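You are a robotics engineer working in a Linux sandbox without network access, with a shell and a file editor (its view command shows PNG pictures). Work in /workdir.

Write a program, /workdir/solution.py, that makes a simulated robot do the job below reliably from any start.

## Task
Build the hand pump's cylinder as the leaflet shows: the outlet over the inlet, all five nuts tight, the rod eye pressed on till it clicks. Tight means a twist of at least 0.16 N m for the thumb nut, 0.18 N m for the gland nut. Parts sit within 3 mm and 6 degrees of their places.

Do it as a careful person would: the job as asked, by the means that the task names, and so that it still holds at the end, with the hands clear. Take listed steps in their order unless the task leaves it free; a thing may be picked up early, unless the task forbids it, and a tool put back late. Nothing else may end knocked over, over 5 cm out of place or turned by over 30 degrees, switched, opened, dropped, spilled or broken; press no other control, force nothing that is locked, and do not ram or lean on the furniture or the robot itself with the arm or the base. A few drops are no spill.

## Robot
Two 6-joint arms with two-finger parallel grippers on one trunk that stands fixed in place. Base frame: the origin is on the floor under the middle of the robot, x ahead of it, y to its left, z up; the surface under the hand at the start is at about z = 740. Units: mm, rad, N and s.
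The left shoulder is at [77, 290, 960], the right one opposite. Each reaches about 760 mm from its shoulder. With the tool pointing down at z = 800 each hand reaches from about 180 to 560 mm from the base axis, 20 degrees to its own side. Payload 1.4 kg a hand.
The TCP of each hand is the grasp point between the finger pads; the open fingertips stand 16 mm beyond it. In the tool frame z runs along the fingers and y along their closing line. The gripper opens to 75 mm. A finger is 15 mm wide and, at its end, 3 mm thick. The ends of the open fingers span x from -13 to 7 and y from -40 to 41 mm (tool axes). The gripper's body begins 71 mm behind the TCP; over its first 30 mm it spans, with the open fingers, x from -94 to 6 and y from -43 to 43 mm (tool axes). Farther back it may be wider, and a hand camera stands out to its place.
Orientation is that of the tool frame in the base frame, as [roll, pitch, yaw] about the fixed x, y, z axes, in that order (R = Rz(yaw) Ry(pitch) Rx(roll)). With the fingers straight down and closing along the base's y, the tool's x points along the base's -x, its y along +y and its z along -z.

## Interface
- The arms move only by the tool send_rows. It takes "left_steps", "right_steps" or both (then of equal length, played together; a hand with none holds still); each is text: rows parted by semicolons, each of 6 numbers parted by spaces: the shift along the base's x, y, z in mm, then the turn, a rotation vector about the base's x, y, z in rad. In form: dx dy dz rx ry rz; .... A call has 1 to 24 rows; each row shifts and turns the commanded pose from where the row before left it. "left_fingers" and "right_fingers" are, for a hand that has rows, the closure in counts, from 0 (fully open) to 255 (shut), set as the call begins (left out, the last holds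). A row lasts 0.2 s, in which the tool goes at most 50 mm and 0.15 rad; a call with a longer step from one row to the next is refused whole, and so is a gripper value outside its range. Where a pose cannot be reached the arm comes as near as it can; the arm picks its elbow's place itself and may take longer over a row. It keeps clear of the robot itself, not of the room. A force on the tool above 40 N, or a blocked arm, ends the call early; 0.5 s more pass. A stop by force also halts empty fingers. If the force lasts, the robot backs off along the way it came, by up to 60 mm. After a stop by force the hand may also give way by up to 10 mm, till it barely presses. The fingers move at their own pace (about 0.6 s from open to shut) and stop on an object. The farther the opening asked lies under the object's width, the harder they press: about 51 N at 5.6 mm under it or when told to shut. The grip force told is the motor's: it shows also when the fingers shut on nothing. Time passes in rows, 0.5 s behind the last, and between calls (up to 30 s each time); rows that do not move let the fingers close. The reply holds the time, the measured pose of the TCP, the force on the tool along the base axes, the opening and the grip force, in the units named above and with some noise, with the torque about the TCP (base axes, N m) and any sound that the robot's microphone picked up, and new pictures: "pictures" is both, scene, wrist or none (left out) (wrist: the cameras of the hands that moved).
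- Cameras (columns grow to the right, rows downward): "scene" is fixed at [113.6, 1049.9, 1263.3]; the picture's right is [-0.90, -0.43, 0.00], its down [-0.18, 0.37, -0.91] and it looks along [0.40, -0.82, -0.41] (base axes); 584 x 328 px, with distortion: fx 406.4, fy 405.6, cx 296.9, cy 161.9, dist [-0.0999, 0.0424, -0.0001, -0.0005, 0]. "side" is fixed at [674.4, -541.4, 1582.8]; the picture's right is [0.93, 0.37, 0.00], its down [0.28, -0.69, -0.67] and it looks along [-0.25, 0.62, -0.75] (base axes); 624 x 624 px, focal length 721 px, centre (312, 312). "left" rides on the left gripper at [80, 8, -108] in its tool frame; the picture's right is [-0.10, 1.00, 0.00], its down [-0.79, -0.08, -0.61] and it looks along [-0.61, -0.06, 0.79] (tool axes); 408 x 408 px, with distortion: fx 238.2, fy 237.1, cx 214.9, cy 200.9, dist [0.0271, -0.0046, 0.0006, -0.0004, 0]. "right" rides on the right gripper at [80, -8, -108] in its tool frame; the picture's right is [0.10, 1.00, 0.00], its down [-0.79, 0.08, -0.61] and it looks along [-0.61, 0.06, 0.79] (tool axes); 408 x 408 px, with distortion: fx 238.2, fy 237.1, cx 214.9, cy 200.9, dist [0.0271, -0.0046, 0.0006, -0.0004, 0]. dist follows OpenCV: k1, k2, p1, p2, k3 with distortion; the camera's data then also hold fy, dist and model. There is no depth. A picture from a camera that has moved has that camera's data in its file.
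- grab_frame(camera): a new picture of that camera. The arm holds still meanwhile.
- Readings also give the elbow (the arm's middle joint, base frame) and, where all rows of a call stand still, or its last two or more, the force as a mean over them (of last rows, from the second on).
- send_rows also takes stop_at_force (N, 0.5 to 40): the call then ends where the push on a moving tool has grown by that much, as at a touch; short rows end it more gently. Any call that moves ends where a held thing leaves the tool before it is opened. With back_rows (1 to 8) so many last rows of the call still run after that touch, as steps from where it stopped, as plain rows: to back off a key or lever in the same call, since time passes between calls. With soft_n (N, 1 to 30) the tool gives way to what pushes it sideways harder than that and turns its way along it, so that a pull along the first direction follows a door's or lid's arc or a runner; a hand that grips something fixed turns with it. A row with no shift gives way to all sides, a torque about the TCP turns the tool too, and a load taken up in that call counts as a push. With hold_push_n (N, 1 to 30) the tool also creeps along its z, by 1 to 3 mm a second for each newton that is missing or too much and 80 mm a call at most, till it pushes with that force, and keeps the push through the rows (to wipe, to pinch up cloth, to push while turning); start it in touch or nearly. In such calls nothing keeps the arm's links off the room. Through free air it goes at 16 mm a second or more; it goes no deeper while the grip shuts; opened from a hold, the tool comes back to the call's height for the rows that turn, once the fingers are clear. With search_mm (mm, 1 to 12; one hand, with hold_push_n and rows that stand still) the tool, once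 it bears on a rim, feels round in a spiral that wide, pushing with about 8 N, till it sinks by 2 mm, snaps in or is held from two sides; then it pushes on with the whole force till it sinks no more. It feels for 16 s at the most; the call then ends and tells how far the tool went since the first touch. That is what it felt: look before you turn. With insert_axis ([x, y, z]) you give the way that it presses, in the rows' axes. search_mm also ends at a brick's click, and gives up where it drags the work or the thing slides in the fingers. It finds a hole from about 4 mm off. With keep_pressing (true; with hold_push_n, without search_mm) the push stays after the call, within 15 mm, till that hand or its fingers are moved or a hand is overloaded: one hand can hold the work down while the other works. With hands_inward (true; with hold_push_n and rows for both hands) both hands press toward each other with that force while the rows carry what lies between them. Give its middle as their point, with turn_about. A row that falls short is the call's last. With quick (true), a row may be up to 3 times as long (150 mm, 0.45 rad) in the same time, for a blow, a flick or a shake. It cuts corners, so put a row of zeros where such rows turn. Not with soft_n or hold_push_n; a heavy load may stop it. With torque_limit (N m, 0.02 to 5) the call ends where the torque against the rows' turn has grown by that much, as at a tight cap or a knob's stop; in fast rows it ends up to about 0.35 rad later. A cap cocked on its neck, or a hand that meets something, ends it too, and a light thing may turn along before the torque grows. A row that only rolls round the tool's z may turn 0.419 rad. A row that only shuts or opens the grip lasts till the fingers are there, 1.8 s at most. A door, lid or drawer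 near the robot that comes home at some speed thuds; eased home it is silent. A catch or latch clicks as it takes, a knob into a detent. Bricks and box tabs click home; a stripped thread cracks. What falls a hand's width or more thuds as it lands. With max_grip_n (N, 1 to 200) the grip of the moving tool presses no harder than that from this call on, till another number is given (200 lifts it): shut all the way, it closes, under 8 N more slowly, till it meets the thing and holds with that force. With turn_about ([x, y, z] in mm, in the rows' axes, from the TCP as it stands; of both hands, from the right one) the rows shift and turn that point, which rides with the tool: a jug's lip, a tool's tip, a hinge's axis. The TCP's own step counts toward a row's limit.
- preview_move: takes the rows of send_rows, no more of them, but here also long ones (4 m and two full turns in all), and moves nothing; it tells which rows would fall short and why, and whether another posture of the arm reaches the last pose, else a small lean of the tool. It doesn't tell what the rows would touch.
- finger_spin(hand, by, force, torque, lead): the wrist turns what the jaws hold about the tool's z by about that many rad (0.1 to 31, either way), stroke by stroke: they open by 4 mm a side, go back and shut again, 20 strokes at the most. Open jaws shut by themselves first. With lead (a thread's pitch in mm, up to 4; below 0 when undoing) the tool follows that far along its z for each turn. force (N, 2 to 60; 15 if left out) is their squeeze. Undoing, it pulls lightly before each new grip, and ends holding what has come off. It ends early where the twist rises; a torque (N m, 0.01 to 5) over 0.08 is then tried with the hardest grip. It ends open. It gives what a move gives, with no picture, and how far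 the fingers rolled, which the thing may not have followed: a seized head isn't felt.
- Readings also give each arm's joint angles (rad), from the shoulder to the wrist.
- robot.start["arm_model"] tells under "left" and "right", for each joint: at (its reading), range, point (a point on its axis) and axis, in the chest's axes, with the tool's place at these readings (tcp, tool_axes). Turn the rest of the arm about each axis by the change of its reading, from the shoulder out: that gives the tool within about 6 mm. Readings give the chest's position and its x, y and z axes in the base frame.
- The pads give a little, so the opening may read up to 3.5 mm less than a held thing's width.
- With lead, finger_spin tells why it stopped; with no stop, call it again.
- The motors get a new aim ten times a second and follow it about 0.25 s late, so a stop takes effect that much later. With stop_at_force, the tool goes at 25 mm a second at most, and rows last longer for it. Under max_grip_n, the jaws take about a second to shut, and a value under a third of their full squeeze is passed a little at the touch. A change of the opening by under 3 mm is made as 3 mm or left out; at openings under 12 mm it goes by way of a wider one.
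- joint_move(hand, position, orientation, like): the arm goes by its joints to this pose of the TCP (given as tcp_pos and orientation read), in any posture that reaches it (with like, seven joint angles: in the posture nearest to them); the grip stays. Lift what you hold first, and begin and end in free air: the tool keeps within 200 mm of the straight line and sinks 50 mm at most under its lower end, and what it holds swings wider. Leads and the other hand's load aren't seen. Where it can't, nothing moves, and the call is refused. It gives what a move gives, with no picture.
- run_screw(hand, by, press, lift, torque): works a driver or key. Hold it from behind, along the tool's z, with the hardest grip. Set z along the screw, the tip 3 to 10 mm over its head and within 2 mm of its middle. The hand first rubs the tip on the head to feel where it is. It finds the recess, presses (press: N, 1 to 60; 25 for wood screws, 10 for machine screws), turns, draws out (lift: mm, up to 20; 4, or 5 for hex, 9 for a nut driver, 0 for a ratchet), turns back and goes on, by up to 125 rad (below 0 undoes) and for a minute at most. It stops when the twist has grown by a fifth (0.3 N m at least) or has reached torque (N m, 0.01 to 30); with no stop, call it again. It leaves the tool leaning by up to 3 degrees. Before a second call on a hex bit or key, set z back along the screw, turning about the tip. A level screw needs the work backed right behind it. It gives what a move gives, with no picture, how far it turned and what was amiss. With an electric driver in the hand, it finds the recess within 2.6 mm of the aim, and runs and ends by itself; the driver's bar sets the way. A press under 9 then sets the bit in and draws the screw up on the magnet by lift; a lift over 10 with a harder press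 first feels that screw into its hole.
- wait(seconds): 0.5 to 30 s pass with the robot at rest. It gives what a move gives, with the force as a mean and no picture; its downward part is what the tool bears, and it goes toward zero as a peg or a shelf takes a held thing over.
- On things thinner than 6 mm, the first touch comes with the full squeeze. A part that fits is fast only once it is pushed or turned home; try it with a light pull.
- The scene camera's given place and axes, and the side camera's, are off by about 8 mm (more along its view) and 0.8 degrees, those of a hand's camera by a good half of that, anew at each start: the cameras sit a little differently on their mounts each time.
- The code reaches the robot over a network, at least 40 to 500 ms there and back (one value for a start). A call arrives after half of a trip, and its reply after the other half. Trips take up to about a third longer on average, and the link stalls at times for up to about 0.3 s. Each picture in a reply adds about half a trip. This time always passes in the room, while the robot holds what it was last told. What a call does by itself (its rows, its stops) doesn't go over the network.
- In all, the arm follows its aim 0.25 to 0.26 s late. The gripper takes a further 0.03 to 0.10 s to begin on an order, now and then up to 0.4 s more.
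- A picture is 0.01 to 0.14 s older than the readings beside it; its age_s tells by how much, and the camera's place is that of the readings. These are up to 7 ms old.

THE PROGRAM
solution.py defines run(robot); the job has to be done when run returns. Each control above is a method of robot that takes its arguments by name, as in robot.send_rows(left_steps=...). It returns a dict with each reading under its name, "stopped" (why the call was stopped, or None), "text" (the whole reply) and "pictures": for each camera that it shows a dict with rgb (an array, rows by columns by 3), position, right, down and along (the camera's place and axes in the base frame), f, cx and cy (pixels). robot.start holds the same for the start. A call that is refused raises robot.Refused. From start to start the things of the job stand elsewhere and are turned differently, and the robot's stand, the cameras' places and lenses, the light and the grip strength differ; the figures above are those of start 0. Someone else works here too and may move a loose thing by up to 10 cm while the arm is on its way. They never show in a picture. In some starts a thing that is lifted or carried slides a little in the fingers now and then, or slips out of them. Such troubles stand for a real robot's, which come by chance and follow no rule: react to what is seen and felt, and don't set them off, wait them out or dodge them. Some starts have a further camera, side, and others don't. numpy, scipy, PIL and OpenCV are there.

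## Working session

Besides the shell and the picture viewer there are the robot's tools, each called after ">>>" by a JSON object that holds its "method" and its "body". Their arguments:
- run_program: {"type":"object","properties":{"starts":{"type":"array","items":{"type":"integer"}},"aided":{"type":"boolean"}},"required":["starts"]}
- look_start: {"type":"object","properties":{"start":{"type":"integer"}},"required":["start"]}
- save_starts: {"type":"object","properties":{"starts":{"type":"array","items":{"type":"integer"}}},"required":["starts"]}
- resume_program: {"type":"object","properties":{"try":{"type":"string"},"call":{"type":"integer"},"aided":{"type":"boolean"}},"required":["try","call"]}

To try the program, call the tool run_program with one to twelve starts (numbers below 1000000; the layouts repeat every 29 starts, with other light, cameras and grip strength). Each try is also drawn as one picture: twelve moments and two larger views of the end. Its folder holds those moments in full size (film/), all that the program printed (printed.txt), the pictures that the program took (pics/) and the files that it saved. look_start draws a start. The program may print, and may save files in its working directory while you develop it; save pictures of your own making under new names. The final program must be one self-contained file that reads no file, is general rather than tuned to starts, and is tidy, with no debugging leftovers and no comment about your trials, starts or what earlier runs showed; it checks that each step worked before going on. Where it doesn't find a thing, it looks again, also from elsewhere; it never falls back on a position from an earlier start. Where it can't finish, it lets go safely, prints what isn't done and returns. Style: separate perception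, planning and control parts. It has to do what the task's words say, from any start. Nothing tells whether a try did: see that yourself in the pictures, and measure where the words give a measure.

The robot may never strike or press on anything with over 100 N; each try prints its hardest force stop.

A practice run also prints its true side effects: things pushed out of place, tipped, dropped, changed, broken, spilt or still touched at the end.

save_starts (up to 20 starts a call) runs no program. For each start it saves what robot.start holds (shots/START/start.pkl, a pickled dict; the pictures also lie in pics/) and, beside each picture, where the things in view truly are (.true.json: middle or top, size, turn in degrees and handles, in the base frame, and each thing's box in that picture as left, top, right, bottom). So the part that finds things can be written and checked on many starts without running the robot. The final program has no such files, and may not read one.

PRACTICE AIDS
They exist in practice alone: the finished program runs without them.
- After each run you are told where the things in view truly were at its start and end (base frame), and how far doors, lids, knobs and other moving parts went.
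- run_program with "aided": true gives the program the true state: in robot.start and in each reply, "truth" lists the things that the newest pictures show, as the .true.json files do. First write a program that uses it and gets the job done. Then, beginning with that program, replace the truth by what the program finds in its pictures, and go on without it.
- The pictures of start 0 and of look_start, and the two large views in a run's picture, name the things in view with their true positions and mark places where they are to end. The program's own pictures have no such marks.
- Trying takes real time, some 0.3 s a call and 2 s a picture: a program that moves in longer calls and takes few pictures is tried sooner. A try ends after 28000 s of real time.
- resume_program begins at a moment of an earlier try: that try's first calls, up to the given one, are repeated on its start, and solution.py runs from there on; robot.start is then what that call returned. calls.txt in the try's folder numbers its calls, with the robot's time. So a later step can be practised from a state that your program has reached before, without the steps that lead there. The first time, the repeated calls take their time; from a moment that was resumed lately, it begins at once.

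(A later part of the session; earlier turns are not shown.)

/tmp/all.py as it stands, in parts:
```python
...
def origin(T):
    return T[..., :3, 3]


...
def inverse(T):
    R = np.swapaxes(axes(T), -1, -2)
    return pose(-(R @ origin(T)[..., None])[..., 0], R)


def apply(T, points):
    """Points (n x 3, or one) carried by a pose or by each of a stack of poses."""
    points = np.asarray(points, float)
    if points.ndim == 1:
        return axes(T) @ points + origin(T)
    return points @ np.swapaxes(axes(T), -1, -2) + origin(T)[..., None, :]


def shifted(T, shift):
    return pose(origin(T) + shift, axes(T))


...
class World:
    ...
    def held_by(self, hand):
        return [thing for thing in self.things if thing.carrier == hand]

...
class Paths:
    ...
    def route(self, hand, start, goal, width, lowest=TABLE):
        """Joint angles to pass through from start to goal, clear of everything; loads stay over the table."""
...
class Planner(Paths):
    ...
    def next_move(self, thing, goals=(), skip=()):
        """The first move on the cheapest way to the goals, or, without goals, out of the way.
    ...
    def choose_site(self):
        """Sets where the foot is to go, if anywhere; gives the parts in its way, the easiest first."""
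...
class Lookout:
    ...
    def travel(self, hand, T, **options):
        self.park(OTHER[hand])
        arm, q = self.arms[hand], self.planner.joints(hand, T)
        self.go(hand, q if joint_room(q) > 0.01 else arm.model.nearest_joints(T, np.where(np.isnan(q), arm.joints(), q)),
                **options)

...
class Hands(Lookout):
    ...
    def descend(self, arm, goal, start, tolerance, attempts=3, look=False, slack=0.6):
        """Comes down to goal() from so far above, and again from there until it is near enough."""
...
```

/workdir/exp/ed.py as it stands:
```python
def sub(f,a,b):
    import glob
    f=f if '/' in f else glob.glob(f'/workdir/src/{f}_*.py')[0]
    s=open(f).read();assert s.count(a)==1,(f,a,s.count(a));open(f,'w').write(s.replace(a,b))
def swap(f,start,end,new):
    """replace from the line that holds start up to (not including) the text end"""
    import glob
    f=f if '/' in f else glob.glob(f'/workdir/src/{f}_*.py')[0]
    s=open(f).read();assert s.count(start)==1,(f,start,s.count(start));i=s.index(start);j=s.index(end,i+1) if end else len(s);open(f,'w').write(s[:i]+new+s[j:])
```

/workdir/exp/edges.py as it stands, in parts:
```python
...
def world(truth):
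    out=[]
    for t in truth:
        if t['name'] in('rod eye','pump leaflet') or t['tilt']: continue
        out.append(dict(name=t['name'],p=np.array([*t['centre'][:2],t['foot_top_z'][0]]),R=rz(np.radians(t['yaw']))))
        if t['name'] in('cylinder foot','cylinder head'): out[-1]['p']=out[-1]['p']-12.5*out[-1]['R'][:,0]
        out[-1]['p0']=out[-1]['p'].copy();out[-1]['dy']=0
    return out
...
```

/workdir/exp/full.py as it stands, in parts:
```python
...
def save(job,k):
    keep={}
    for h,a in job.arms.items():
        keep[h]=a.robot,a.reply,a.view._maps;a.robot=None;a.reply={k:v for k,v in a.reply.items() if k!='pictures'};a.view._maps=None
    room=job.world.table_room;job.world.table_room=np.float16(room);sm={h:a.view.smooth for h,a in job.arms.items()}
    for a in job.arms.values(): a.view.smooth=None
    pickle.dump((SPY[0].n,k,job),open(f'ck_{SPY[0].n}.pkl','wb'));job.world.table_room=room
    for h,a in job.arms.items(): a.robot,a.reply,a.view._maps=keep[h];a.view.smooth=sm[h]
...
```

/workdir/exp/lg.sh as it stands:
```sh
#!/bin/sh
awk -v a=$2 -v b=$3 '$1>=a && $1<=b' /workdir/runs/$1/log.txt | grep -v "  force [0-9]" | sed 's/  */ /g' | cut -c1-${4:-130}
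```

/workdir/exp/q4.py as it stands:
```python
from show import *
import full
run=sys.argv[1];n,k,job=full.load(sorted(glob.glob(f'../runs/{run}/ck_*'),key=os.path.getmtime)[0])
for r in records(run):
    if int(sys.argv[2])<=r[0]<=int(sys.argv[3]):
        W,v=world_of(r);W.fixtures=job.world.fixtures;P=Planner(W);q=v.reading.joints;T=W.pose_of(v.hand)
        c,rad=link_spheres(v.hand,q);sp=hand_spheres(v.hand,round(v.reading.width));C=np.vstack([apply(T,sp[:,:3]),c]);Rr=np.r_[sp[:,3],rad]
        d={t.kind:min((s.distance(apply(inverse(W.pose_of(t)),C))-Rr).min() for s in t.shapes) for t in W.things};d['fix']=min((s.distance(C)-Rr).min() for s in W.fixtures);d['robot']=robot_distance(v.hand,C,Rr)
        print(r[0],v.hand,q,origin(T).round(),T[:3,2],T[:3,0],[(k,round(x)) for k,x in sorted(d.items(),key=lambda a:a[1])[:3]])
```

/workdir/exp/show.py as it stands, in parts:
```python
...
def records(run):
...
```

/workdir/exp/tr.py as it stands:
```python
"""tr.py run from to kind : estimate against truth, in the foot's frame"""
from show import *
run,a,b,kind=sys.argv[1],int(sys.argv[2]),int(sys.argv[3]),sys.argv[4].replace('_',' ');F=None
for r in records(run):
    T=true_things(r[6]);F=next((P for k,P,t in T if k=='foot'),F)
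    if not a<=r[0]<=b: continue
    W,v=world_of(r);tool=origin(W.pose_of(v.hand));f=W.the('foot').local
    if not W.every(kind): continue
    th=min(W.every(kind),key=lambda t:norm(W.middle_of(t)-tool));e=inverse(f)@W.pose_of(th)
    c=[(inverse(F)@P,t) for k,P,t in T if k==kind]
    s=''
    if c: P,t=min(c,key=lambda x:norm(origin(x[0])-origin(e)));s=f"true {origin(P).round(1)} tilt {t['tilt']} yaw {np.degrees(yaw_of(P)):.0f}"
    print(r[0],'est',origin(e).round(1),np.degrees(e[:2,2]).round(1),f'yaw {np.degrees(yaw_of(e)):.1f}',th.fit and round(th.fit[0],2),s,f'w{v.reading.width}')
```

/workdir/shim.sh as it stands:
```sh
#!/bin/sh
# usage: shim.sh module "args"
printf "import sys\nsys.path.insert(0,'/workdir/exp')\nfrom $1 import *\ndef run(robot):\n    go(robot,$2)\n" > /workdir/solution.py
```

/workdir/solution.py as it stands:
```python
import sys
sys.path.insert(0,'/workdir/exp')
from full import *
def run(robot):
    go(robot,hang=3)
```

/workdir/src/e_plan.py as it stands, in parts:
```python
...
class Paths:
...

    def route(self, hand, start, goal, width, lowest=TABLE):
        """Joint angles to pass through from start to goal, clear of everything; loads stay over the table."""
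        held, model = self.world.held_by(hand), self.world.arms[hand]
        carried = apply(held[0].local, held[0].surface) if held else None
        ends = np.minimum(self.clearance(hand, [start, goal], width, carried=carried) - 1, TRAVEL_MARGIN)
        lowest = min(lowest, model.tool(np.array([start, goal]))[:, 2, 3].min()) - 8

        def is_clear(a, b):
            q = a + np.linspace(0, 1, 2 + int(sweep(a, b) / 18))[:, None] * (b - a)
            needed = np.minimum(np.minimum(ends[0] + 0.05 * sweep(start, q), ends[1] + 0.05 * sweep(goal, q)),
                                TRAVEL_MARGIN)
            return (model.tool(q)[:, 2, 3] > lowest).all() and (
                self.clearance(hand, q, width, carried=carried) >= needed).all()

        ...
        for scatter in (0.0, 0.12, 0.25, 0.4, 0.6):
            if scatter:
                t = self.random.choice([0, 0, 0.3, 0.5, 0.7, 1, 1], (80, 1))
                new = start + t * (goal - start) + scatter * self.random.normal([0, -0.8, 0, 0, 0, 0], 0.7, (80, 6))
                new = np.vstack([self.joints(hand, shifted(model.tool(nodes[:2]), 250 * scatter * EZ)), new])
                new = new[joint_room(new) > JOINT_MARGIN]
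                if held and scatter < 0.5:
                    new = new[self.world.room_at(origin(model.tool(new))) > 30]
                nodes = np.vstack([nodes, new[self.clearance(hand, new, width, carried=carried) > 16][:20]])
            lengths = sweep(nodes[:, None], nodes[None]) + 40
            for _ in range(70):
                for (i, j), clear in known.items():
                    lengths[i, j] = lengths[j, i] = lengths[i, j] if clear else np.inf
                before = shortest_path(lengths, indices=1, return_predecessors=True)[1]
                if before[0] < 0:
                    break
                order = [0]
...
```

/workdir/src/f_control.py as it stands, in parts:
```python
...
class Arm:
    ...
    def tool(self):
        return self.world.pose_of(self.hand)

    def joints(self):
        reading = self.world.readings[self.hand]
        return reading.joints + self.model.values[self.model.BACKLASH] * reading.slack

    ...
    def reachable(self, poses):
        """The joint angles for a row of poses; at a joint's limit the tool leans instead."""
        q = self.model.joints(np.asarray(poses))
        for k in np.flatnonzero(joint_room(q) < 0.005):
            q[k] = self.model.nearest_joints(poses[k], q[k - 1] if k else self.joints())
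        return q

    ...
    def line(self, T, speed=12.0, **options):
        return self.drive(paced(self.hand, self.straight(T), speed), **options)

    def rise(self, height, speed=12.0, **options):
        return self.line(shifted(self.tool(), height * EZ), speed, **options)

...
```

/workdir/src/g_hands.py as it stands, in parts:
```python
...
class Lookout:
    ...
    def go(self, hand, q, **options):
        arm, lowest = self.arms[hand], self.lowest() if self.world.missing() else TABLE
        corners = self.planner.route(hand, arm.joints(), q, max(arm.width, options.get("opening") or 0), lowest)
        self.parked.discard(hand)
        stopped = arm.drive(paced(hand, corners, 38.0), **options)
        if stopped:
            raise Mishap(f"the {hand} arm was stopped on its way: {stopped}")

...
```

View /workdir/v/a.png

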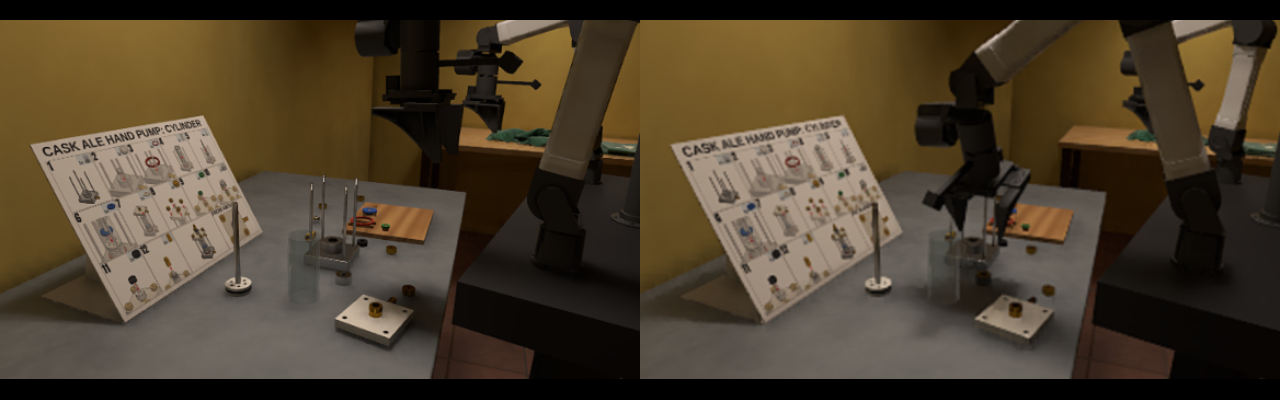

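```bash
cd /workdir/exp && export OMP_NUM_THREADS=1 && PYTHONPATH=. python - <<'E'
from ed import *
sub('e','''    def route(self, hand, start, goal, width, lowest=TABLE):
        """Joint angles to pass through from start to goal, clear of everything; loads stay over the table."""
        held, model = self.world.held_by(hand), self.world.arms[hand]
        carried = apply(held[0].local, held[0].surface) if held else None
        ends = np.minimum(self.clearance(hand, [start, goal], width, carried=carried) - 1, TRAVEL_MARGIN)
''','''    def route(self, hand, start, goal, widths, lowest=TABLE):
        """Joint angles to pass through, clear of everything at each of the openings; loads stay over the table."""
        held, model = self.world.held_by(hand), self.world.arms[hand]
        carried = apply(held[0].local, held[0].surface) if held else None

        def clearance(q):
            return np.min([self.clearance(hand, q, width, carried=carried) for width in widths], 0)

        ends = np.minimum(clearance([start, goal]) - 1, TRAVEL_MARGIN)
''')
sub('e','''            return (model.tool(q)[:, 2, 3] > lowest).all() and (
                self.clearance(hand, q, width, carried=carried) >= needed).all()''','''            return (model.tool(q)[:, 2, 3] > lowest).all() and (clearance(q) >= needed).all()''')
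sub('e','new[self.clearance(hand, new, width, carried=carried) > 16][:20]','new[clearance(new) > TRAVEL_MARGIN + 4][:20]')
sub('g','''q, max(arm.width, options.get("opening") or 0), lowest)''','''q, {round(arm.width), round(options.get("opening", arm.width))}, lowest)''')
E
cat > k1.py <<'E'
from full import *
import full
def hook(job):
    W=job.world;P=job.planner;a=job.arms['left'];t=W.the('gland nut');P.choose_site();g,stop=P.next_move(t)
    G=lambda:t.local@inverse(g.hold)
    job.travel('left',shifted(G(),g.rise*EZ),opening=g.opening,look=True);ims=[]
    for h in(30,22,16,10,5,0):
        a.line(shifted(G(),h*EZ),5.);o=a.reply
        print(h,(origin(a.tool())-origin(G())).round(1),o['left_force'],o['left_wrist_torque'],(a.lag*1000).round(),P.clearance('left',a.joints(),a.width,[t]).round(1))
    for c in('scene','side'):
        try: Image.fromarray(a.robot.grab_frame(camera=c)['pictures'][c]['rgb']).save(f'my_{c}.png')
        except Exception as e: print(e)
    for s in (22,):
        a.rise(22);q,ahead=a.reachable([shifted(G(),s*EZ),G()]);ahead=ahead-q
        way = np.where(abs(ahead) > 0.006, np.sign(ahead), [1, 1, -1, 1, 1, 1]);q0=q-way*[0.013, 0.016, 0.016, 0.02, 0.024, 0.02]
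        print(origin(a.model.tool(q0))-origin(G()),P.clearance('left',q0,a.width,[t]))
        print(job.descend(a,G,22,1.6,3))
def go(robot,*a): full.go(robot,'/workdir/runs/035_start9/ck_57.pkl',hook=hook)
E
cd .. && ./shim.sh k1 ""
```

```text
(no output)
```

>>> {"method": "resume_program", "body": {"try": "035_start9", "call": 57, "aided": true}}

```text
start 9: the program ran to its end; ended at 276 s after 14 calls; force stops 0; side effects: none; picture: runs/036_start9/film.png
truly, at the start (base frame, mm): valve ball middle [617.0, 97.0, 749.0], turned -1.0 degrees; barrel seal middle [504.0, 69.0, 762.0], turned 15.0 degrees; clear barrel middle [422.0, 414.0, 797.0], turned -37.0 degrees; pump piston middle [527.0, 463.0, 821.0], turned -40.0 degrees; valve disc middle [528.0, -13.0, 762.0], turned 15.0 degrees; cylinder head middle [284.0, 406.0, 757.0], turned -89.0 degrees; gland seal middle [442.0, 68.0, 762.0], turned 15.0 degrees; rubber buffer middle [456.0, 152.0, 745.0], turned -75.0 degrees; thumb nut middle [281.0, 300.0, 747.0], turned -142.0 degrees; thumb nut middle [383.0, 156.0, 747.0], turned -36.0 degrees; thumb nut middle [668.0, -3.0, 747.0], turned 64.0 degrees; thumb nut middle [622.0, -132.0, 747.0], turned 30.0 degrees; gland nut middle [397.0, 327.0, 748.0], turned -35.0 degrees; rod eye middle [564.0, 194.0, 749.0], turned -81.0 degrees; cylinder foot middle [469.0, 246.0, 824.0], turned -76.0 degrees; parts board middle [466.0, -14.0, 752.0], turned -75.0 degrees
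truly, at the end (base frame, mm): valve ball middle [617.0, 97.0, 749.0], turned -1.0 degrees; barrel seal middle [504.0, 69.0, 762.0], turned 15.0 degrees; clear barrel middle [422.0, 414.0, 797.0], turned -37.0 degrees; pump piston middle [527.0, 463.0, 821.0], turned -40.0 degrees; valve disc middle [528.0, -13.0, 762.0], turned 15.0 degrees; cylinder head middle [284.0, 406.0, 757.0], turned -89.0 degrees; gland seal middle [442.0, 68.0, 762.0], turned 15.0 degrees; rubber buffer middle [456.0, 152.0, 745.0], turned -75.0 degrees; thumb nut middle [281.0, 300.0, 747.0], turned -142.0 degrees; thumb nut middle [383.0, 156.0, 747.0], turned -36.0 degrees; thumb nut middle [668.0, -3.0, 747.0], turned 64.0 degrees; thumb nut middle [622.0, -132.0, 747.0], turned 30.0 degrees; gland nut middle [397.0, 327.0, 748.0], turned -35.0 degrees; rod eye middle [564.0, 194.0, 749.0], turned -81.0 degrees; cylinder foot middle [469.0, 246.0, 824.0], turned -76.0 degrees; parts board middle [466.0, -14.0, 752.0], turned -75.0 degrees
30 [-0.2 -0.5 30. ] [-1.6, -1.2, 1.9] [0.0, 0.05, 0.04] [-13.  19. -19.  -8. -21. -11.] [13.2]
22 [-0.5 -0.  20.8] [0.3, -0.4, 1.1] [-0.02, 0.03, 0.06] [ -8.  11.   8. -16. -12.  -5.] [13.]
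16 [ 1.7  0.3 17.8] [0.3, 0.0, 1.7] [0.04, 0.02, -0.01] [ -7.  17.  11. -20. -11.  10.] [11.7]
10 [ 1.1  1.5 11.2] [-0.3, -0.6, 2.0] [0.01, 0.0, -0.05] [ -6.  19.   8. -18.   7.   3.] [11.4]
5 [1.2 1.5 6.2] [0.0, -0.4, 1.5] [0.01, 0.04, 0.07] [ -5.  19.  11. -26. -15.  -8.] [11.2]
0 [1.9 0.3 0.1] [0.1, 1.1, 0.6] [0.0, 0.03, -0.03] [  6.  15.   6. -11. -14.   9.] [11.3]
[ 5.37  2.32 29.91] [8.08]
[ 0.4   0.51 -0.39]
 t=275.8 pics=3 real=57 cpu=26 mem=191
```

```bash
cd /workdir/exp && ./lg.sh 035_start6 524 660 150 | sed 's/stopped.*one//; s/e is now the measured one/STOP/' | grep -v spanner; ./lg.sh 035_start5 239 275 120
```

```text
 524 ===== 14 tighten ('thumb nut', (0, 2, 1, 3)) 1471.9
 527 miss [-0.84 0.63 0.41]
 530 miss [ 0.98 -0.43 0.1 ]
 534 stroke 158.71 2.29 [0.05, -0.17, 0.07] [2.1, 0.1, 4.3] 21.9 [-0.01 0.07 0. ] [-0.14 -0.44]
 539 stroke 158.16 2.3 [0.13, -0.02, 0.07] [2.0, -1.1, 6.2] 21.9 [-0.01 -0.09 0. ] [-0.05 -0.37]
 544 miss [ 0.4 -0.15 0.36]
 548 stroke 158.21 2.29 [0.01, 0.09, 0.05] [-2.5, -1.0, 7.8] 21.6 [ 0.11 0.33 -0. ] [ 0.1 -0.55]
 552 stroke 157.83 2.29 [0.06, 0.02, 0.05] [-2.0, -1.3, 6.2] 21.9 [0.2 0.23 0. ] [ 0.19 -0.62]
 557 miss [-0.06 -0.75 -0.3 ]
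 561 stroke 158.03 2.29 [0.1, 0.05, 0.07] [-1.7, -1.3, 6.8] 21.9 [ 0.04 -0.07 0.01] [ 0.06 -0.48]
 565 stroke 157.64 2.29 [0.02, 0.06, 0.1] [-2.0, 0.0, 7.0] 21.6 [ 0.16 0.15 -0. ] [-0.13 -0.33]
 570 miss [-0.77 -0.98 0.89]
 573 miss [ 0.32 0.38 -0.78]
 577 stroke 157.97 2.29 [0.0, -0.19, 0.11] [-3.0, -0.4, 6.5] 21.6 [-0.27 0.46 -0. ] [-0.18 -0.23]
 581 stroke 157.61 2.29 [0.03, 0.09, 0.06] [-2.6, 0.4, 6.3] 21.9 [ 0.08 0.01 -0. ] [-0.17 -0.21]
 586 miss [ 0.23 -0.54 0.38]
 590 stroke 158.01 2.29 [-0.02, 0.01, 0.03] [4.1, -1.8, 5.5] 21.4 [ 0.01 -0.38 0. ] [-0.08 -0.1 ]
 595 stroke 157.76 2.29 [-0.03, -0.02, 0.06] [2.2, 1.1, 5.2] 21.6 [0.12 0.06 0. ] [-0.03 -0.02]
 600 miss [0.36 0.03 0.8 ]
 604 moved foot [ 1.88 2.02 -0.45 -0. 0. -0.01] 0.35 4.25 0.53
 604 stroke 157.29 2.28 [0.08, 0.19, 0.08] [-1.4, -0.4, 6.7] 22.1 [0.5 1.52 0. ] [ 0.04 -0.29]
 606 [606] 
 608 stroke 157.21 1.59 [0.17, -0.07, -0.14] [-0.6, -0.6, 2.9] 21.6 d posSTOP [-1.01 -0.26 0.01] [ 0.13 -0.47]
 613 miss [ 0.33 0.53 -1.15]
 615 [615] 
 617 stroke 157.33 2.0 [0.23, -0.15, -0.09] [0.6, -1.5, 0.8] 21.4 d posSTOP [ 0.22 -0.1 0.01] [-0.11 -0.46]
 622 miss [-0.93 -0.03 -0.84]
 626 stroke 157.26 2.26 [0.09, 0.22, 0.2] [-1.9, -0.7, 6.7] 21.6 [ 0.09 0.33 -0. ] [-0.1 -0.41]
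 628 [628] 
 630 stroke 157.27 0.16 [0.07, 0.14, -0.11] [-0.2, 0.2, -2.5] 21.9 d posSTOP [-0.35 0.68 -0. ] [-0.04 -0.36]
 635 miss [ 0.47 -1.03 -0.24]
 638 miss [1.56 2.9 1.2 ]
 641 miss [-1.72 -2.7 -0.09]
 645 stroke 157.56 2.25 [-0.24, -0.03, 0.22] [2.6, -0.8, 6.5] 22.1 [ 0.03 -0.35 0. ] [ 0.09 -0.25]
 647 [647] 
 649 moved foot [-3.72 3.39 1.46 0. -0. 0. ] 0.45 21.11 0.66
 649 stroke 157.44 0.08 [-0.03, -0.15, -0.16] [0.5, -0.3, 3.0] 21.6 d posSTOP [-0.27 0.22 -0. ] [ 0.19 -0.14]
 654 miss [ 1. 0.28 -2.17]
 657 miss [ 0.51 0.36 -0.82]
 659 [659] 
 239 released ((0.61), (0.9), 45) [ 0.07 -0.16 59.45]
 239 ===== 5 fit ('head',) 692.6
 239 gone head
 242 large head 0 0.43 [606. 216. 735.]
 244 moved foot [-6.94 -3.94 0.22 -0. -0. -0.01] 0.49 5.96 0.74
 244 fits [(0.87), (0.76)]
 244 move head left [ 3.37 30. 0.43] from [604.9 214. 735.23] 0 to None
 245 hover head ((0.48), (8.5), 307)
 247 miss [ 0.36 -1.1 4.1 ]
 250 miss [-0.16 1.56 4.19]
 253 miss [ 9.74 0.79 20.2 ]
 256 miss [-3.03 -2.4 4.5 ]
 259 miss [-0.89 0.96 4.46]
 260 !! the head cannot be reached as it seemed.
 261 moved foot [ 6.9 4.43 1.01 -0.01 -0. 0.02] 0.4 3.09 0.92
 264 large head 0 0.39 [618. 210. 735.]
 266 fits [(0.83), (0.86)]
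 266 move head left [ 3.44 30. 0.33] from [615.81 210.38 735.31] 0 to None
 267 hover head ((0.42), (14.9), 316)
 269 miss [ 1.23 -1.22 4.9 ]
 272 miss [-0. 0.11 4.19]
 275 miss [1.07 0.87 4.6 ]
```

```bash
cd /workdir/exp && export OMP_NUM_THREADS=1 && python tr.py 035_start5 20 345 head | awk 'NR%9==1 || ($1>236 && $1<270)' | cut -c1-130; cat > q5.py <<'E'
from show import *
for r in records(sys.argv[1]):
    if str(r[0]) in sys.argv[2:]:
        v=r[4][r[1]];print(r[0],r[1],r[3][0],'base',v[:3].round(1),(v[3:18]*1000).round(),v[30:33].round(1),v[36].round(2))
E
python q5.py 035_start5 53 200 239 242 244 245 247 261 264 267 | sed 's/  */ /g'
```

```text
53 right [-0.08 0.75 1.3 0.82 1.97 1.6 ] base [16.6 2.4 -5. ] [ 5. -18. -1. -12. -0. 4. 87. 25. 9. 1. 0. 2. 2. -1. 0.] [0.1 0.7 0.1] 0.0
200 left [0.34 0. 1.88 0.84 1.62 0.08] base [-12.3 5.7 1.7] [ 2. -3. -2. 15. 2. -8. -88. -30. -43. 0. -1. -1. -0. -1. -0.] [-2.4 -2.5 5.5] 0.0
239 left [0.31 0.37 1.39 1.36 1.6 0.08] base [-12.4 5.6 2. ] [ 3. -3. -2. 15. 1. -8. -89. -30. -42. 1. 0. -1. 0. 1. -0.] [-2.4 -2.5 5.5] 0.01
242 left [-0.25 0.57 1.19 1.22 1.09 -1.82] base [-12.2 5.6 2. ] [ 3. -3. -3. 15. -0. -8. -89. -30. -42. 0. -1. -0. 0. 0. 1.] [-2.4 -2.5 5.5] 0.0
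244 left [-0.08 0.81 0.92 1.38 1.17 0.69] base [-12.1 5.5 1.9] [ 3. -3. -3. 15. -0. -7. -88. -30. -42. 0. 0. 0. -0. -0. 0.] [-2.4 -2.5 5.5] -0.03
245 left [ 0.09 1.07 0.98 0.81 1.25 -0.62] base [-12.2 5.6 2.1] [ 3. -2. -2. 15. -0. -8. -89. -30. -42. -4. 1. -0. -1. 1. 1.] [-2.4 -2.5 5.5] -0.76
247 left [ 0.1 1.09 1.02 0.71 1.26 -0.61] base [-12.1 5.7 2.1] [ 3. -2. -2. 15. -0. -8. -89. -30. -42. -3. 2. 0. -1. 0. 1.] [-2.4 -2.5 5.5] -1.14
261 left [-0.06 0.54 1.43 0.91 1.16 1.61] base [-12.1 5.7 2. ] [ 3. -2. -2. 15. -0. -8. -89. -30. -42. 0. 0. 0. 0. 0. 0.] [-2.4 -2.5 5.5] -0.04
264 left [-0.23 0.44 1.38 1.14 1.11 0.22] base [-12.1 5.7 2. ] [ 3. -2. -2. 15. -0. -8. -89. -30. -42. 0. -1. -1. -0. -0. 0.] [-2.4 -2.5 5.5] -0.0
267 left [ 0.11 1.07 0.95 0.74 1.36 -0.4 ] base [-11.7 5.9 2. ] [ 3. -2. -2. 15. -0. -7. -89. -30. -42. -2. -2. -2. -1. 1. -0.] [-2.4 -2.5 5.5] 0.29Traceback (most recent call last):
  File "/workdir/exp/tr.py", line 7, in <module>
    W,v=world_of(r);tool=origin(W.pose_of(v.hand));f=W.the('foot').local
                                                     ~~~~~^^^^^^^^
  File "/workdir/src/c_estimate.py", line 302, in the
    return self.every(kind)[0]
           ~~~~~~~~~~~~~~~~^^^
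IndexError: list index out of range
```

```bash
cd /workdir/exp && export OMP_NUM_THREADS=1 && python tr.py 035_start5 30 345 head | awk 'NR%19==1 || ($1>236 && $1<270)' | cut -c1-130| sed 's/  */ /g'; python show.py 035_start5 244 245 247 267
```

```text
31 est [-298.3 28.1 -3.5] [0.1 0.1] yaw -38.7 None true [-297.6 28.8 0. ] tilt 0 yaw -39 w75.0
53 est [-297.9 27.5 -3.1] [0.1 0.1] yaw -38.6 None true [-297.6 28.8 0. ] tilt 0 yaw -39 w75.0
101 est [-117.1 196.1 -3.1] [0.1 0.1] yaw -25.3 None true [-117.4 194. 0. ] tilt 0 yaw -25 w5.6
148 est [-117.6 195.7 -2.2] [0.1 0. ] yaw -25.2 0.17 true [-132.2 182.6 0. ] tilt 0 yaw -29 w68.0
181 est [-117.3 195.9 -2.1] [0.1 0. ] yaw -25.2 0.14 true [-132.2 182.6 0. ] tilt 0 yaw -29 w9.0
218 est [-116.9 196. -2. ] [ 0.1 -0. ] yaw -25.3 None true [-132.2 182.6 0. ] tilt 0 yaw -29 w52.0
239 est [-116.8 196.6 -2. ] [0.1 0. ] yaw -25.3 0.05 true [-132.2 182.6 0. ] tilt 0 yaw -29 w45.0
245 est [-136.2 187.3 -4. ] [0.1 0.2] yaw -28.8 0.48 true [-132.2 182.6 0. ] tilt 0 yaw -29 w33.0
247 est [-136.5 187.3 -3.9] [0.1 0.2] yaw -28.8 0.5 true [-132.2 182.6 0. ] tilt 0 yaw -29 w33.0
250 est [-136.6 187.4 -3.9] [0.1 0.2] yaw -28.8 0.83 true [-132.2 182.6 0. ] tilt 0 yaw -29 w33.2
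253 est [-136.6 187.4 -3.9] [0.1 0.2] yaw -28.8 0.84 true [-131.3 192. 0. ] tilt 0 yaw -29 w33.2
256 est [-136.6 187.4 -3.9] [0.1 0.2] yaw -28.8 0.59 true [-131.9 192.7 0. ] tilt 0 yaw -28 w33.2
259 est [-136.7 187.3 -3.9] [0.1 0.2] yaw -28.8 0.49 true [-131. 193.1 0. ] tilt 0 yaw -28 w33.0
267 est [-125.6 196.1 -5.9] [0.4 0.7] yaw -28.3 0.42 true [-131. 193.1 0. ] tilt 0 yaw -28 w35.8
269 est [-125.4 195.5 -5.8] [0.4 0.7] yaw -28.3 0.47 true [-131.4 194. 0. ] tilt 0 yaw -28 w33.2
337 est [-125.9 241. 10.5] [-0.2 3.7] yaw -20.4 0.76 true [-133.9 244.3 11. ] tilt 3 yaw -20 w19.6
```

View /workdir/v/a.png

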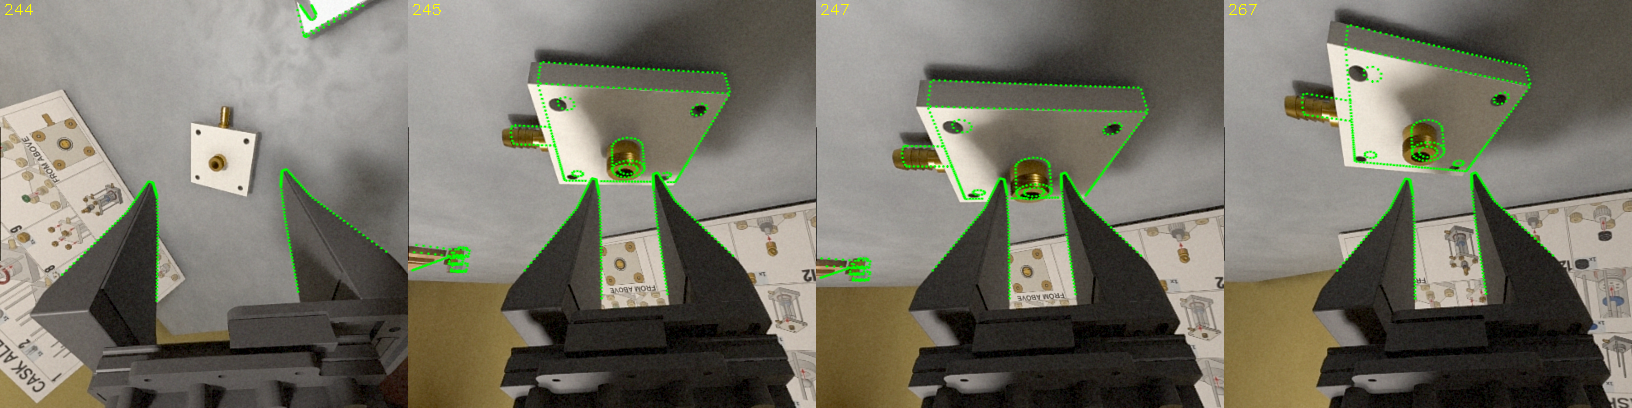

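```bash
cd /workdir/exp && export OMP_NUM_THREADS=1 && grep -n -A1 '"head": \[' ../old/src_033/b_models.py; ./lg.sh 035_start2 1066 1128 150; python tr.py 035_start2 1066 1105 eye | cut -c1-130| sed 's/  */ /g'
```

```text
165:    "head": [block((-45, 45), (-45, 45), (5, 18.8)), Tube(9.8, 18.8, 35, 5.6), pipe(11.8)]
166-    + [ring(4.0, 18.8, place) for place in ROD_PLACES],
1066 released ((0.87), (2.8), 55) [ 0.33 0.49 184.01]
1066 ===== 20 fit ('eye',) 2638.8
1066 move lump right [ 5.25 50. 2.96] from [ 622.22 -111.43 740. ] 0 to [370. 72. 740.]
1068 hover lump None
1070 miss [-0.51 -0.6 -1.01]
1071 width 17.2
1072 held None [ 0. 0. 0. -0. 0. 0.] 17.2
1075 put [-1.12 0.74 -1.28 -0.02 0. -0.01]
1077 !! the lump is to be looked for where it was put.
1084 spot [368. 68. 752.] [('eye', (0.7), 89), ('eye', (0.68), 88), ('eye', (0.59), 89)]
1084 move eye left [ 7.3 50. 2.57] from [381.92 86. 748.94] 89 to [382. 48. 740.]
1086 hover eye ((0.75), (3.1), 85)
1088 miss [ 0.2 -1.99 3.56]
1091 miss [0.86 0.35 3.88]
1094 miss [-0.13 -0.38 5.31]
1097 miss [ 1.7 -2.86 3.33]
1100 miss [ 1.62 -1.56 3.97]
1101 !! the eye cannot be reached as it seemed.
1108 spot [596. 2. 752.] [('thumb nut', (0.25), 8), ('thumb nut', (0.17), 170), ('thumb nut', (0.05), 88)]
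1110 spot [376. 82. 752.] [('eye', (0.72), 88), ('eye', (0.57), 89), ('eye', (0.56), 90)]
1110 move eye left [ 7.92 50. 3.19] from [382.68 87.83 747.35] 89 to [382. 48. 740.]
1112 hover eye ((0.71), (3.7), 85)
1114 miss [0.74 0.09 5. ]
1117 miss [-0.19 -3.22 4.1 ]
1120 miss [ 1.49 -0.65 4.07]
1123 miss [ 3.09 -0.79 4.67]
1126 miss [-0.09 -0.96 4.28]
1127 !! the eye cannot be reached as it seemed.
1066 est [496.3 135.9 9. ] [57.2 3.4] yaw -78.4 None true [512.5 134. 0. ] tilt 90 yaw 3 w30.5
1086 est [269.4 -58.3 10.7] [ 38.1 -42.8] yaw 42.1 0.75 true [279.2 -71.8 -1. ] tilt 90 yaw -139 w33.5
```

```bash
cd /workdir/exp && export OMP_NUM_THREADS=1 && ./lg.sh 035_start8 255 292 130; python tr.py 035_start8 255 292 piston | awk 'NR%2' | cut -c1-130| sed 's/  */ /g'
```

```text
 255 released ((0.77), (0.9), 164) [ 0.19 -0.04 28.19]
 255 ===== 3 fit ('piston',) 782.5
 255 move piston left [ 2.62 30. 0.39] from [272.04 301.85 740.15] 0 to None
 256 hover piston ((0.81), (1.4), 91)
 258 miss [0.17 0.01 1.73]
 259 width 8.8
 260 held ((0.76), (1.5), 133) [-0.87 0.01 -0.02 0. -0. -0. ] 8.8
 264 miss [-3.5 1.3 -0. ] -0.12
 267 miss [-1.37 0.12 0. ] -0.55
 270 miss [ 0.4 -0.6 0. ] -1.01
 271 line [ 0.56 1.11 138.12] [ 0.4 -0.1] [2.2, -1.0, 0.3] 8.8 
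 272 press [ 0.11 -0.47 130.98] [ 0.3 -0.3] [1.3, 0.1, 0.0] 8.8 
 273 press [ -0.25 -0.13 118.95] [0.6 0.2] [0.5, 0.0, 0.2] 8.8 
 274 press [-1.28 -2.07 96.5 ] [0.8 0.6] [1.4, -0.5, -0.1] 8.8 
 275 press [-0.42 0.31 77.25] [0.4 0.1] [1.7, -0.6, -0.2] 8.8 
 276 moved piston [-3.04 0.65 3.63 -0.04 -0.15 -0. ] 0.5 0.12 0.64
 276 press [-2.16 -3.95 66.77] [-3.9 -6.8] [0.4, 0.6, 0.2] 8.8 
 277 press [-1.58 -3.76 53.03] [0.7 0.3] [-1.2, 0.2, 8.0] 8.8 
 278 press [-1.79 -3.73 52.99] [ 0.4 -0.2] [-1.5, 0.7, 12.9] 8.8 
 279 press [-1.83 -3.6 53.17] [ 0.5 -0.1] [-1.8, -0.5, 15.5] 8.8 
 280 press [-1.61 -3.46 53.29] [0.7 0.3] [-1.3, 0.4, 15.9] 8.8 
 281 drive [-1.06 -3.1 52.98] [ 0.2 -0.2] [2.0, 0.0, 4.1] 8.8 
 282 press [-1.16 -2.93 53.02] [ 0.2 -0.2] [-0.3, -0.4, 2.6] 8.8 
 283 press [-1.14 -3.14 53.42] [ 0.4 -0. ] [-1.0, 1.2, 5.5] 8.8 
 284 press [-1.21 -3.09 53.34] [0.4 0.1] [-1.4, 1.3, 11.4] 8.8 
 285 press [-1.08 -2.99 53.41] [0.4 0. ] [-2.9, 0.4, 16.0] 8.8 
 286 press [-0.93 -2.94 53.36] [ 0.4 -0.1] [-2.2, -0.2, 16.7] 8.8 
 287 drive [-1.22 -2.65 53.19] [ 0.2 -0. ] [2.0, 1.0, 2.0] 8.8 
 288 press [-0.97 -2.85 53.31] [0.4 0.1] [-0.3, -0.2, 5.8] 8.8 
 289 press [-1.27 -2.99 53.33] [0.3 0.2] [-0.7, 0.6, 6.6] 8.8 
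 290 press [-1.23 -3. 53.58] [0.4 0. ] [-1.0, 0.1, 11.0] 8.8 
 291 press [-1.47 -2.98 53.57] [ 0.4 -0. ] [-3.0, 0.8, 15.3] 8.8 
 292 press [-1.16 -2.93 53.68] [0.4 0.1] [-2.1, 0.1, 14.8] 8.8 
255 est [-117.3 -75.2 1.4] [ 0.2 -0. ] yaw 72.6 None true [-116.5 -76.6 0. ] tilt 0 yaw 2 w60.3
260 est [-118.9 -81.6 29.5] [0.3 0.8] yaw 72.8 0.76 true [-118. -81.4 27. ] tilt 1 yaw 2 w8.8
264 est [ -2.3 -3. 143.9] [0.4 0.4] yaw 79.9 0.71 true [ -2. -2.9 142. ] tilt 1 yaw 10 w8.8
270 est [ 0.7 0.2 143. ] [0.4 0.1] yaw 80.3 0.71 true [ 1.1 0.3 141. ] tilt 1 yaw 10 w8.8
272 est [ 0.1 -0.5 131. ] [ 0.3 -0.3] yaw 79.8 0.68 true [ -0.1 -0.3 129. ] tilt 1 yaw 10 w8.8
274 est [-1.3 -2.1 96.5] [0.8 0.6] yaw 79.9 0.56 true [-0.4 -1.3 94. ] tilt 1 yaw 10 w8.8
276 est [-2.2 -3.9 66.8] [-3.9 -6.8] yaw 80.0 0.65 true [-0.4 -1.3 61. ] tilt 0 yaw 10 w8.8
278 est [-1.8 -3.7 53. ] [ 0.4 -0.2] yaw 79.9 0.5 true [ 5.4 7.4 43. ] tilt 8 yaw 10 w8.8
280 est [-1.6 -3.5 53.3] [0.7 0.3] yaw 79.8 0.52 true [ 6.3 7.1 42. ] tilt 8 yaw 10 w8.8
282 est [-1.2 -2.9 53. ] [ 0.2 -0.2] yaw 80.0 0.53 true [ 5.6 8.4 43. ] tilt 8 yaw 10 w8.8
284 est [-1.2 -3.1 53.3] [0.4 0.1] yaw 80.0 0.53 true [ 5.6 8.4 42. ] tilt 8 yaw 10 w8.8
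286 est [-0.9 -2.9 53.4] [ 0.4 -0.1] yaw 79.9 0.56 true [ 5.6 8.4 42. ] tilt 8 yaw 10 w8.8
288 est [-1. -2.9 53.3] [0.4 0.1] yaw 79.9 0.56 true [ 5.6 8.4 42. ] tilt 8 yaw 10 w8.8
290 est [-1.2 -3. 53.6] [0.4 0. ] yaw 80.0 0.53 true [ 5.6 8.4 42. ] tilt 8 yaw 10 w8.8
292 est [-1.2 -2.9 53.7] [0.4 0.1] yaw 79.9 0.58 true [ 5.9 9.3 42. ] tilt 8 yaw 10 w8.8
```

```bash
cd /workdir/exp && export OMP_NUM_THREADS=1 && python q4.py 035_start2 1086 1086; python q4.py 035_start2 1112 1112;python show.py 035_start2 1086 1112; ./lg.sh 035_start6 1109 1183 130 | grep -v "    miss"
```

```text
1086 left [ 0.96  0.96  1.47  1.01  2.26 -1.19] [378.  73. 791.] [ 0.37  0.51 -0.78] [0.45 0.63 0.63] [('eye', 20), ('board', 26), ('robot', 82)]
1112 left [ 0.96  0.98  1.45  1.04  2.26 -1.16] [377.  73. 791.] [ 0.36  0.52 -0.77] [0.44 0.64 0.63] [('eye', 21), ('board', 27), ('robot', 83)]
1109 released ((0.57), (3.4), 54) [ -0.1 -0.23 180.45]
1109 ===== 20 fit ('eye',) 2749.6
1109 move lump right [ 2.51 38. 0.4 ] from [640.53 -76.73 740. ] 0 to [382. -60. 752.]
1111 hover lump None
1113 miss [ 5.68 2.34 -1.9 ]
1116 miss [ 0.86 1.84 -0.46]
1119 miss [1.65 0.3 0.04]
1120 width 17.2
1121 held None [0. 0. 0. 0. 0. 0.] 17.2
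1124 put [ 6.16 1.46 -0.18 0. -0. 0. ]
1126 !! the lump is to be looked for where it was put.
1133 spot [388. -58. 752.] [('eye', (0.67), 88), ('eye', (0.54), 89), ('eye', (0.53), 90)]
1133 move eye left [ 7.96 50. 3.35] from [398.72 -47.5 761.14] 88 to [382. -60. 752.]
1136 hover eye ((0.69), (10.1), 89)
1138 miss [0.51 1.08 0.33]
1139 width 17.0
1140 held ((0.65), (4.8), 79) [ 0.7 0.01 0.52 -0. 0.1 0. ] 17.0
1143 put [ 1.09 0.61 2.73 -0.01 -0.01 0. ]
1145 move eye left [ 2.41 10. 0.29] from [383.19 -60.21 752.04] 0 to None
1146 hover eye ((0.6), (3.5), 79)
1148 miss [-0.18 1.28 -0.98]
1149 width 16.8
1150 held ((0.59), (6.7), 80) [-1.6 -0.02 -0.24 -0.01 0. -0. ] 16.8
1154 miss [-3.85 -1.4 -0. ] -1.52
1157 miss [-2.96 -1.88 -0. ] -1.82
1160 miss [-1.43 3.17 -0. ] -1.51
1163 miss [ 1.43 1.51 -0. ] -1.67
1166 miss [ 0.68 0.62 -0. ] -2.71
1167 line [ 0.28 -1.07 200.43] [0.5 0.4] [-0.3, -0.7, 1.2] 16.8 
1168 press [ 0.41 -1.36 197.86] [-0.2 -0.5] [1.2, -0.1, 4.5] 16.8 
1169 press [ 0.52 -1.19 197.32] [-0.4 -0.6] [2.0, 0.2, 5.7] 16.8 
1170 press [ 0.47 -0.84 196.57] [-0.4 -0.3] [0.5, 0.0, 10.2] 16.8 
1171 [1171] heard: snap
1171 press [ 0.4 -0.81 195.42] [-0.4 -0.3] [0.5, 0.3, 12.4] 16.8 
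1172 press [ 0.21 -0.63 195.39] [-0.6 -0.6] [-1.1, 0.7, 13.7] 16.8 
1173 press [ 0.51 -0.84 195.49] [-0.5 -0.5] [-0.5, -1.5, 16.2] 16.8 
1174 press [ 0.39 -0.66 195.23] [-0.5 -0.5] [-0.4, -0.8, 21.3] 16.8 
1175 press [ 0.14 -0.59 194.71] [-0.4 -0. ] [0.2, 0.5, 24.0] 16.8 
1176 press [ 0.95 -0.74 190.85] [-0.4 0. ] [-0.2, 1.0, 27.4] 16.8 
1177 press [ 0.29 0.51 192.74] [-0.6 -0.8] [-1.1, 1.4, 27.8] 16.8 
1178 press [ -0.32 0.73 192.86] [-0.3 -0.5] [-1.7, 0.0, 31.3] 16.8 
1179 press [ -0.08 0.27 193.61] [-0.2 -0.7] [-0.7, 0.5, 33.3] 16.8 
1179 heard heard: snap
1182 moved foot [ 6.33 -2.29 0.76 0. -0. -0.04] 0.38 2.61 0.53
1182 released ((0.45), (10.0), 77) [ 0.53 -0.34 190.36]
```

View /workdir/v/a.png

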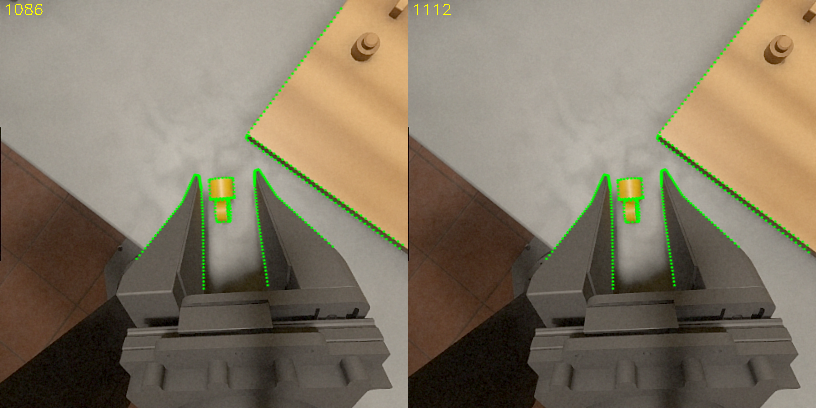

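```bash
cd /workdir/exp && export OMP_NUM_THREADS=1 && ./lg.sh 035_start5 526 575 130; python tr.py 035_start5 540 566 thumb_nut | cut -c1-130| sed 's/  */ /g'; ./lg.sh 035_start5 755 775 130
```

```text
 526 ===== 10 fit ('thumb nut', 1) 1410.3
 526 move thumb nut right [4.19 0. 0.51] from [ 557.81 -209.57 739.69] 0 to [358. -36. 740.]
 528 hover thumb nut ((0.66), (1.1), 54)
 530 miss [ 1.58 -3.66 2.99]
 533 miss [-6.38 -1.27 -2.96]
 536 miss [-3.92 -0.45 -2.44]
 539 miss [0.53 0.05 1.87]
 540 width 13.8
 541 held ((0.49), (1.3), 36) [-0.61 -0.03 -0.4 -0. 0. -0. ] 13.8
 544 put [ 0.48 -1.46 0.43 -0.01 -0. -0. ]
 546 move thumb nut left [ 2.01 10. 0.21] from [357.9 -39.07 739.98] 0 to None
 548 hover thumb nut ((0.56), (4.0), 58)
 550 miss [-0.75 0.64 0.46]
 551 width 21.6
 552 held ((0.61), (2.7), 50) [-0.91 -0.04 -0.5 0. -0.01 -0. ] 21.6
 555 line [-39.49 31.46 168.92] [1.1 0.4] [0.9, 0.7, 6.3] 21.6 
 556 press [-39.89 31.49 168.71] [1.3 0.4] [0.2, 0.0, -1.0] 21.6 
 559 miss [ 0.31 -0.3 0. ] -0.39
 560 line [-34.13 34.7 169.67] [ 1.2 -0.2] [0.3, -0.6, 7.4] 21.6 
 561 press [-34.26 34.59 169.77] [ 1.4 -0.3] [0.1, 0.7, 4.5] 21.6 
 562 drive [-34.1 34.82 169.71] [ 0.7 -0.4] [3.5, 0.2, 1.8] 21.6 
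 563 drive [-37.7 34.2 169.86] [ 1.8 -0.1] [-3.3, 0.3, 1.4] 21.6 
 566 miss [ 0.22 -0.55 0.01] -0.07
 567 line [-33.86 34.66 169.82] [ 1.1 -0. ] [1.4, -1.2, 8.4] 21.6 
 568 press [-34.07 34.78 169.91] [ 1.4 -0.2] [-0.2, 1.3, 4.9] 21.6 
 569 drive [-33.99 34.91 169.9 ] [ 0.9 -0.4] [-2.0, -0.6, 0.9] 21.6 
 570 moved foot [ 0.8 -0.74 0.57 0. 0. -0.02] 0.46 3.01 0.71
 570 drive [-37.85 33.95 169.45] [ 2.1 -0.2] [3.3, -0.8, 3.4] 21.6 
 573 miss [ 0.47 0.5 -0. ] 0.32
 574 line [-34.52 33.64 169.89] [1.1 0.1] [1.6, 1.1, 6.5] 21.6 
 575 press [-34.39 33.72 169.96] [1.5 0.2] [0.7, 0.5, 6.3] 21.6 
541 est [270.8 338.6 26. ] [-0. 0.7] yaw 116.5 0.49 true [268.9 340.5 24. ] tilt 90 yaw 26 w13.8
542 est [207.7 81.5 31.8] [0.7 0.5] yaw 68.7 0.5 true [207.3 82.4 30. ] tilt 90 yaw -21 w13.8
546 est [212.4 85.3 -1.1] [0.3 0.4] yaw 68.0 0.42 true [210.4 87.4 -5. ] tilt 90 yaw -22 w31.8
548 est [213.7 87.6 -1.1] [0.3 0.4] yaw 68.0 0.56 true [210.4 87.4 -5. ] tilt 90 yaw -22 w35.8
552 est [211.3 87.8 28.8] [0.9 0.3] yaw 68.1 0.61 true [207.7 86. 24. ] tilt 90 yaw -21 w21.6
553 est [-35.1 33. 183.1] [0.8 0.2] yaw 100.3 0.57 true [-34.7 28.7 177. ] tilt 90 yaw 11 w21.6
555 est [-39.5 31.5 168.9] [1.1 0.4] yaw 99.9 0.58 true [-39.6 27.3 162. ] tilt 90 yaw 10 w21.6
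556 est [-39.9 31.5 168.7] [1.3 0.4] yaw 100.0 0.59 true [-39.6 27.3 162. ] tilt 90 yaw 10 w21.6
559 est [-33.9 34.4 170.4] [1.2 0. ] yaw 100.1 0.58 true [-33.3 30.5 163. ] tilt 90 yaw 11 w21.6
560 est [-34.1 34.7 169.7] [ 1.2 -0.2] yaw 99.8 0.55 true [-33.3 30.5 163. ] tilt 90 yaw 11 w21.6
561 est [-34.3 34.6 169.8] [ 1.4 -0.3] yaw 100.0 0.55 true [-33.3 30.5 163. ] tilt 90 yaw 11 w21.6
562 est [-34.1 34.8 169.7] [ 0.7 -0.4] yaw 100.1 0.57 true [-33.8 31.4 163. ] tilt 90 yaw 10 w21.6
563 est [-37.7 34.2 169.9] [ 1.8 -0.1] yaw 100.1 0.58 true [-37.4 29.6 163. ] tilt 90 yaw 10 w21.6
566 est [-33.6 34.5 170.7] [1.2 0.1] yaw 100.2 0.54 true [-33.3 30.5 163. ] tilt 91 yaw 10 w21.6
 755 drive [-30.58 35.79 169.67] [-0.7 -0.8] [-2.6, 0.4, 1.3] 21.4 
 758 miss [-1.27 -0.51 0. ] -0.57
 761 miss [ 0.31 -0.34 0. ] -0.55
 762 line [-33.92 34.63 169.8 ] [ 0.4 -0.2] [0.1, -0.1, 4.9] 21.4 
 763 press [-33.84 34.72 169.85] [ 0.7 -0.3] [0.8, -0.4, 5.1] 21.4 
 764 moved foot [ 1.37 -4.29 0.21 0. 0. -0.1 ] 0.42 2.92 0.65
 764 drive [-38.63 28.19 169.54] [ 0.2 -0.5] [-1.2, 1.5, 1.8] 21.4 
 765 drive [-22.44 38.88 164.98] [-1.1 0.3] [-3.6, 0.6, -1.2] 21.4 
 768 released ((0.26), (0.9), 58) [-34. 34. 164.98]
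 769 sits ((0.16), (0.4), 49) [-34. 34. 164.98]
 771 sits ((0.34), (4.5), 49) [-34. 34. 164.98]
 772 sits ((0.31), (4.8), 47) [-34. 34. 164.98]
 772 !! The thumb nut could not be seen in its place.
 772 ===== 11 run down ('thumb nut', 1) 2088.0
 772 spanner 0.17 3.75
 775 miss [0.92 0.14 1.77]
```

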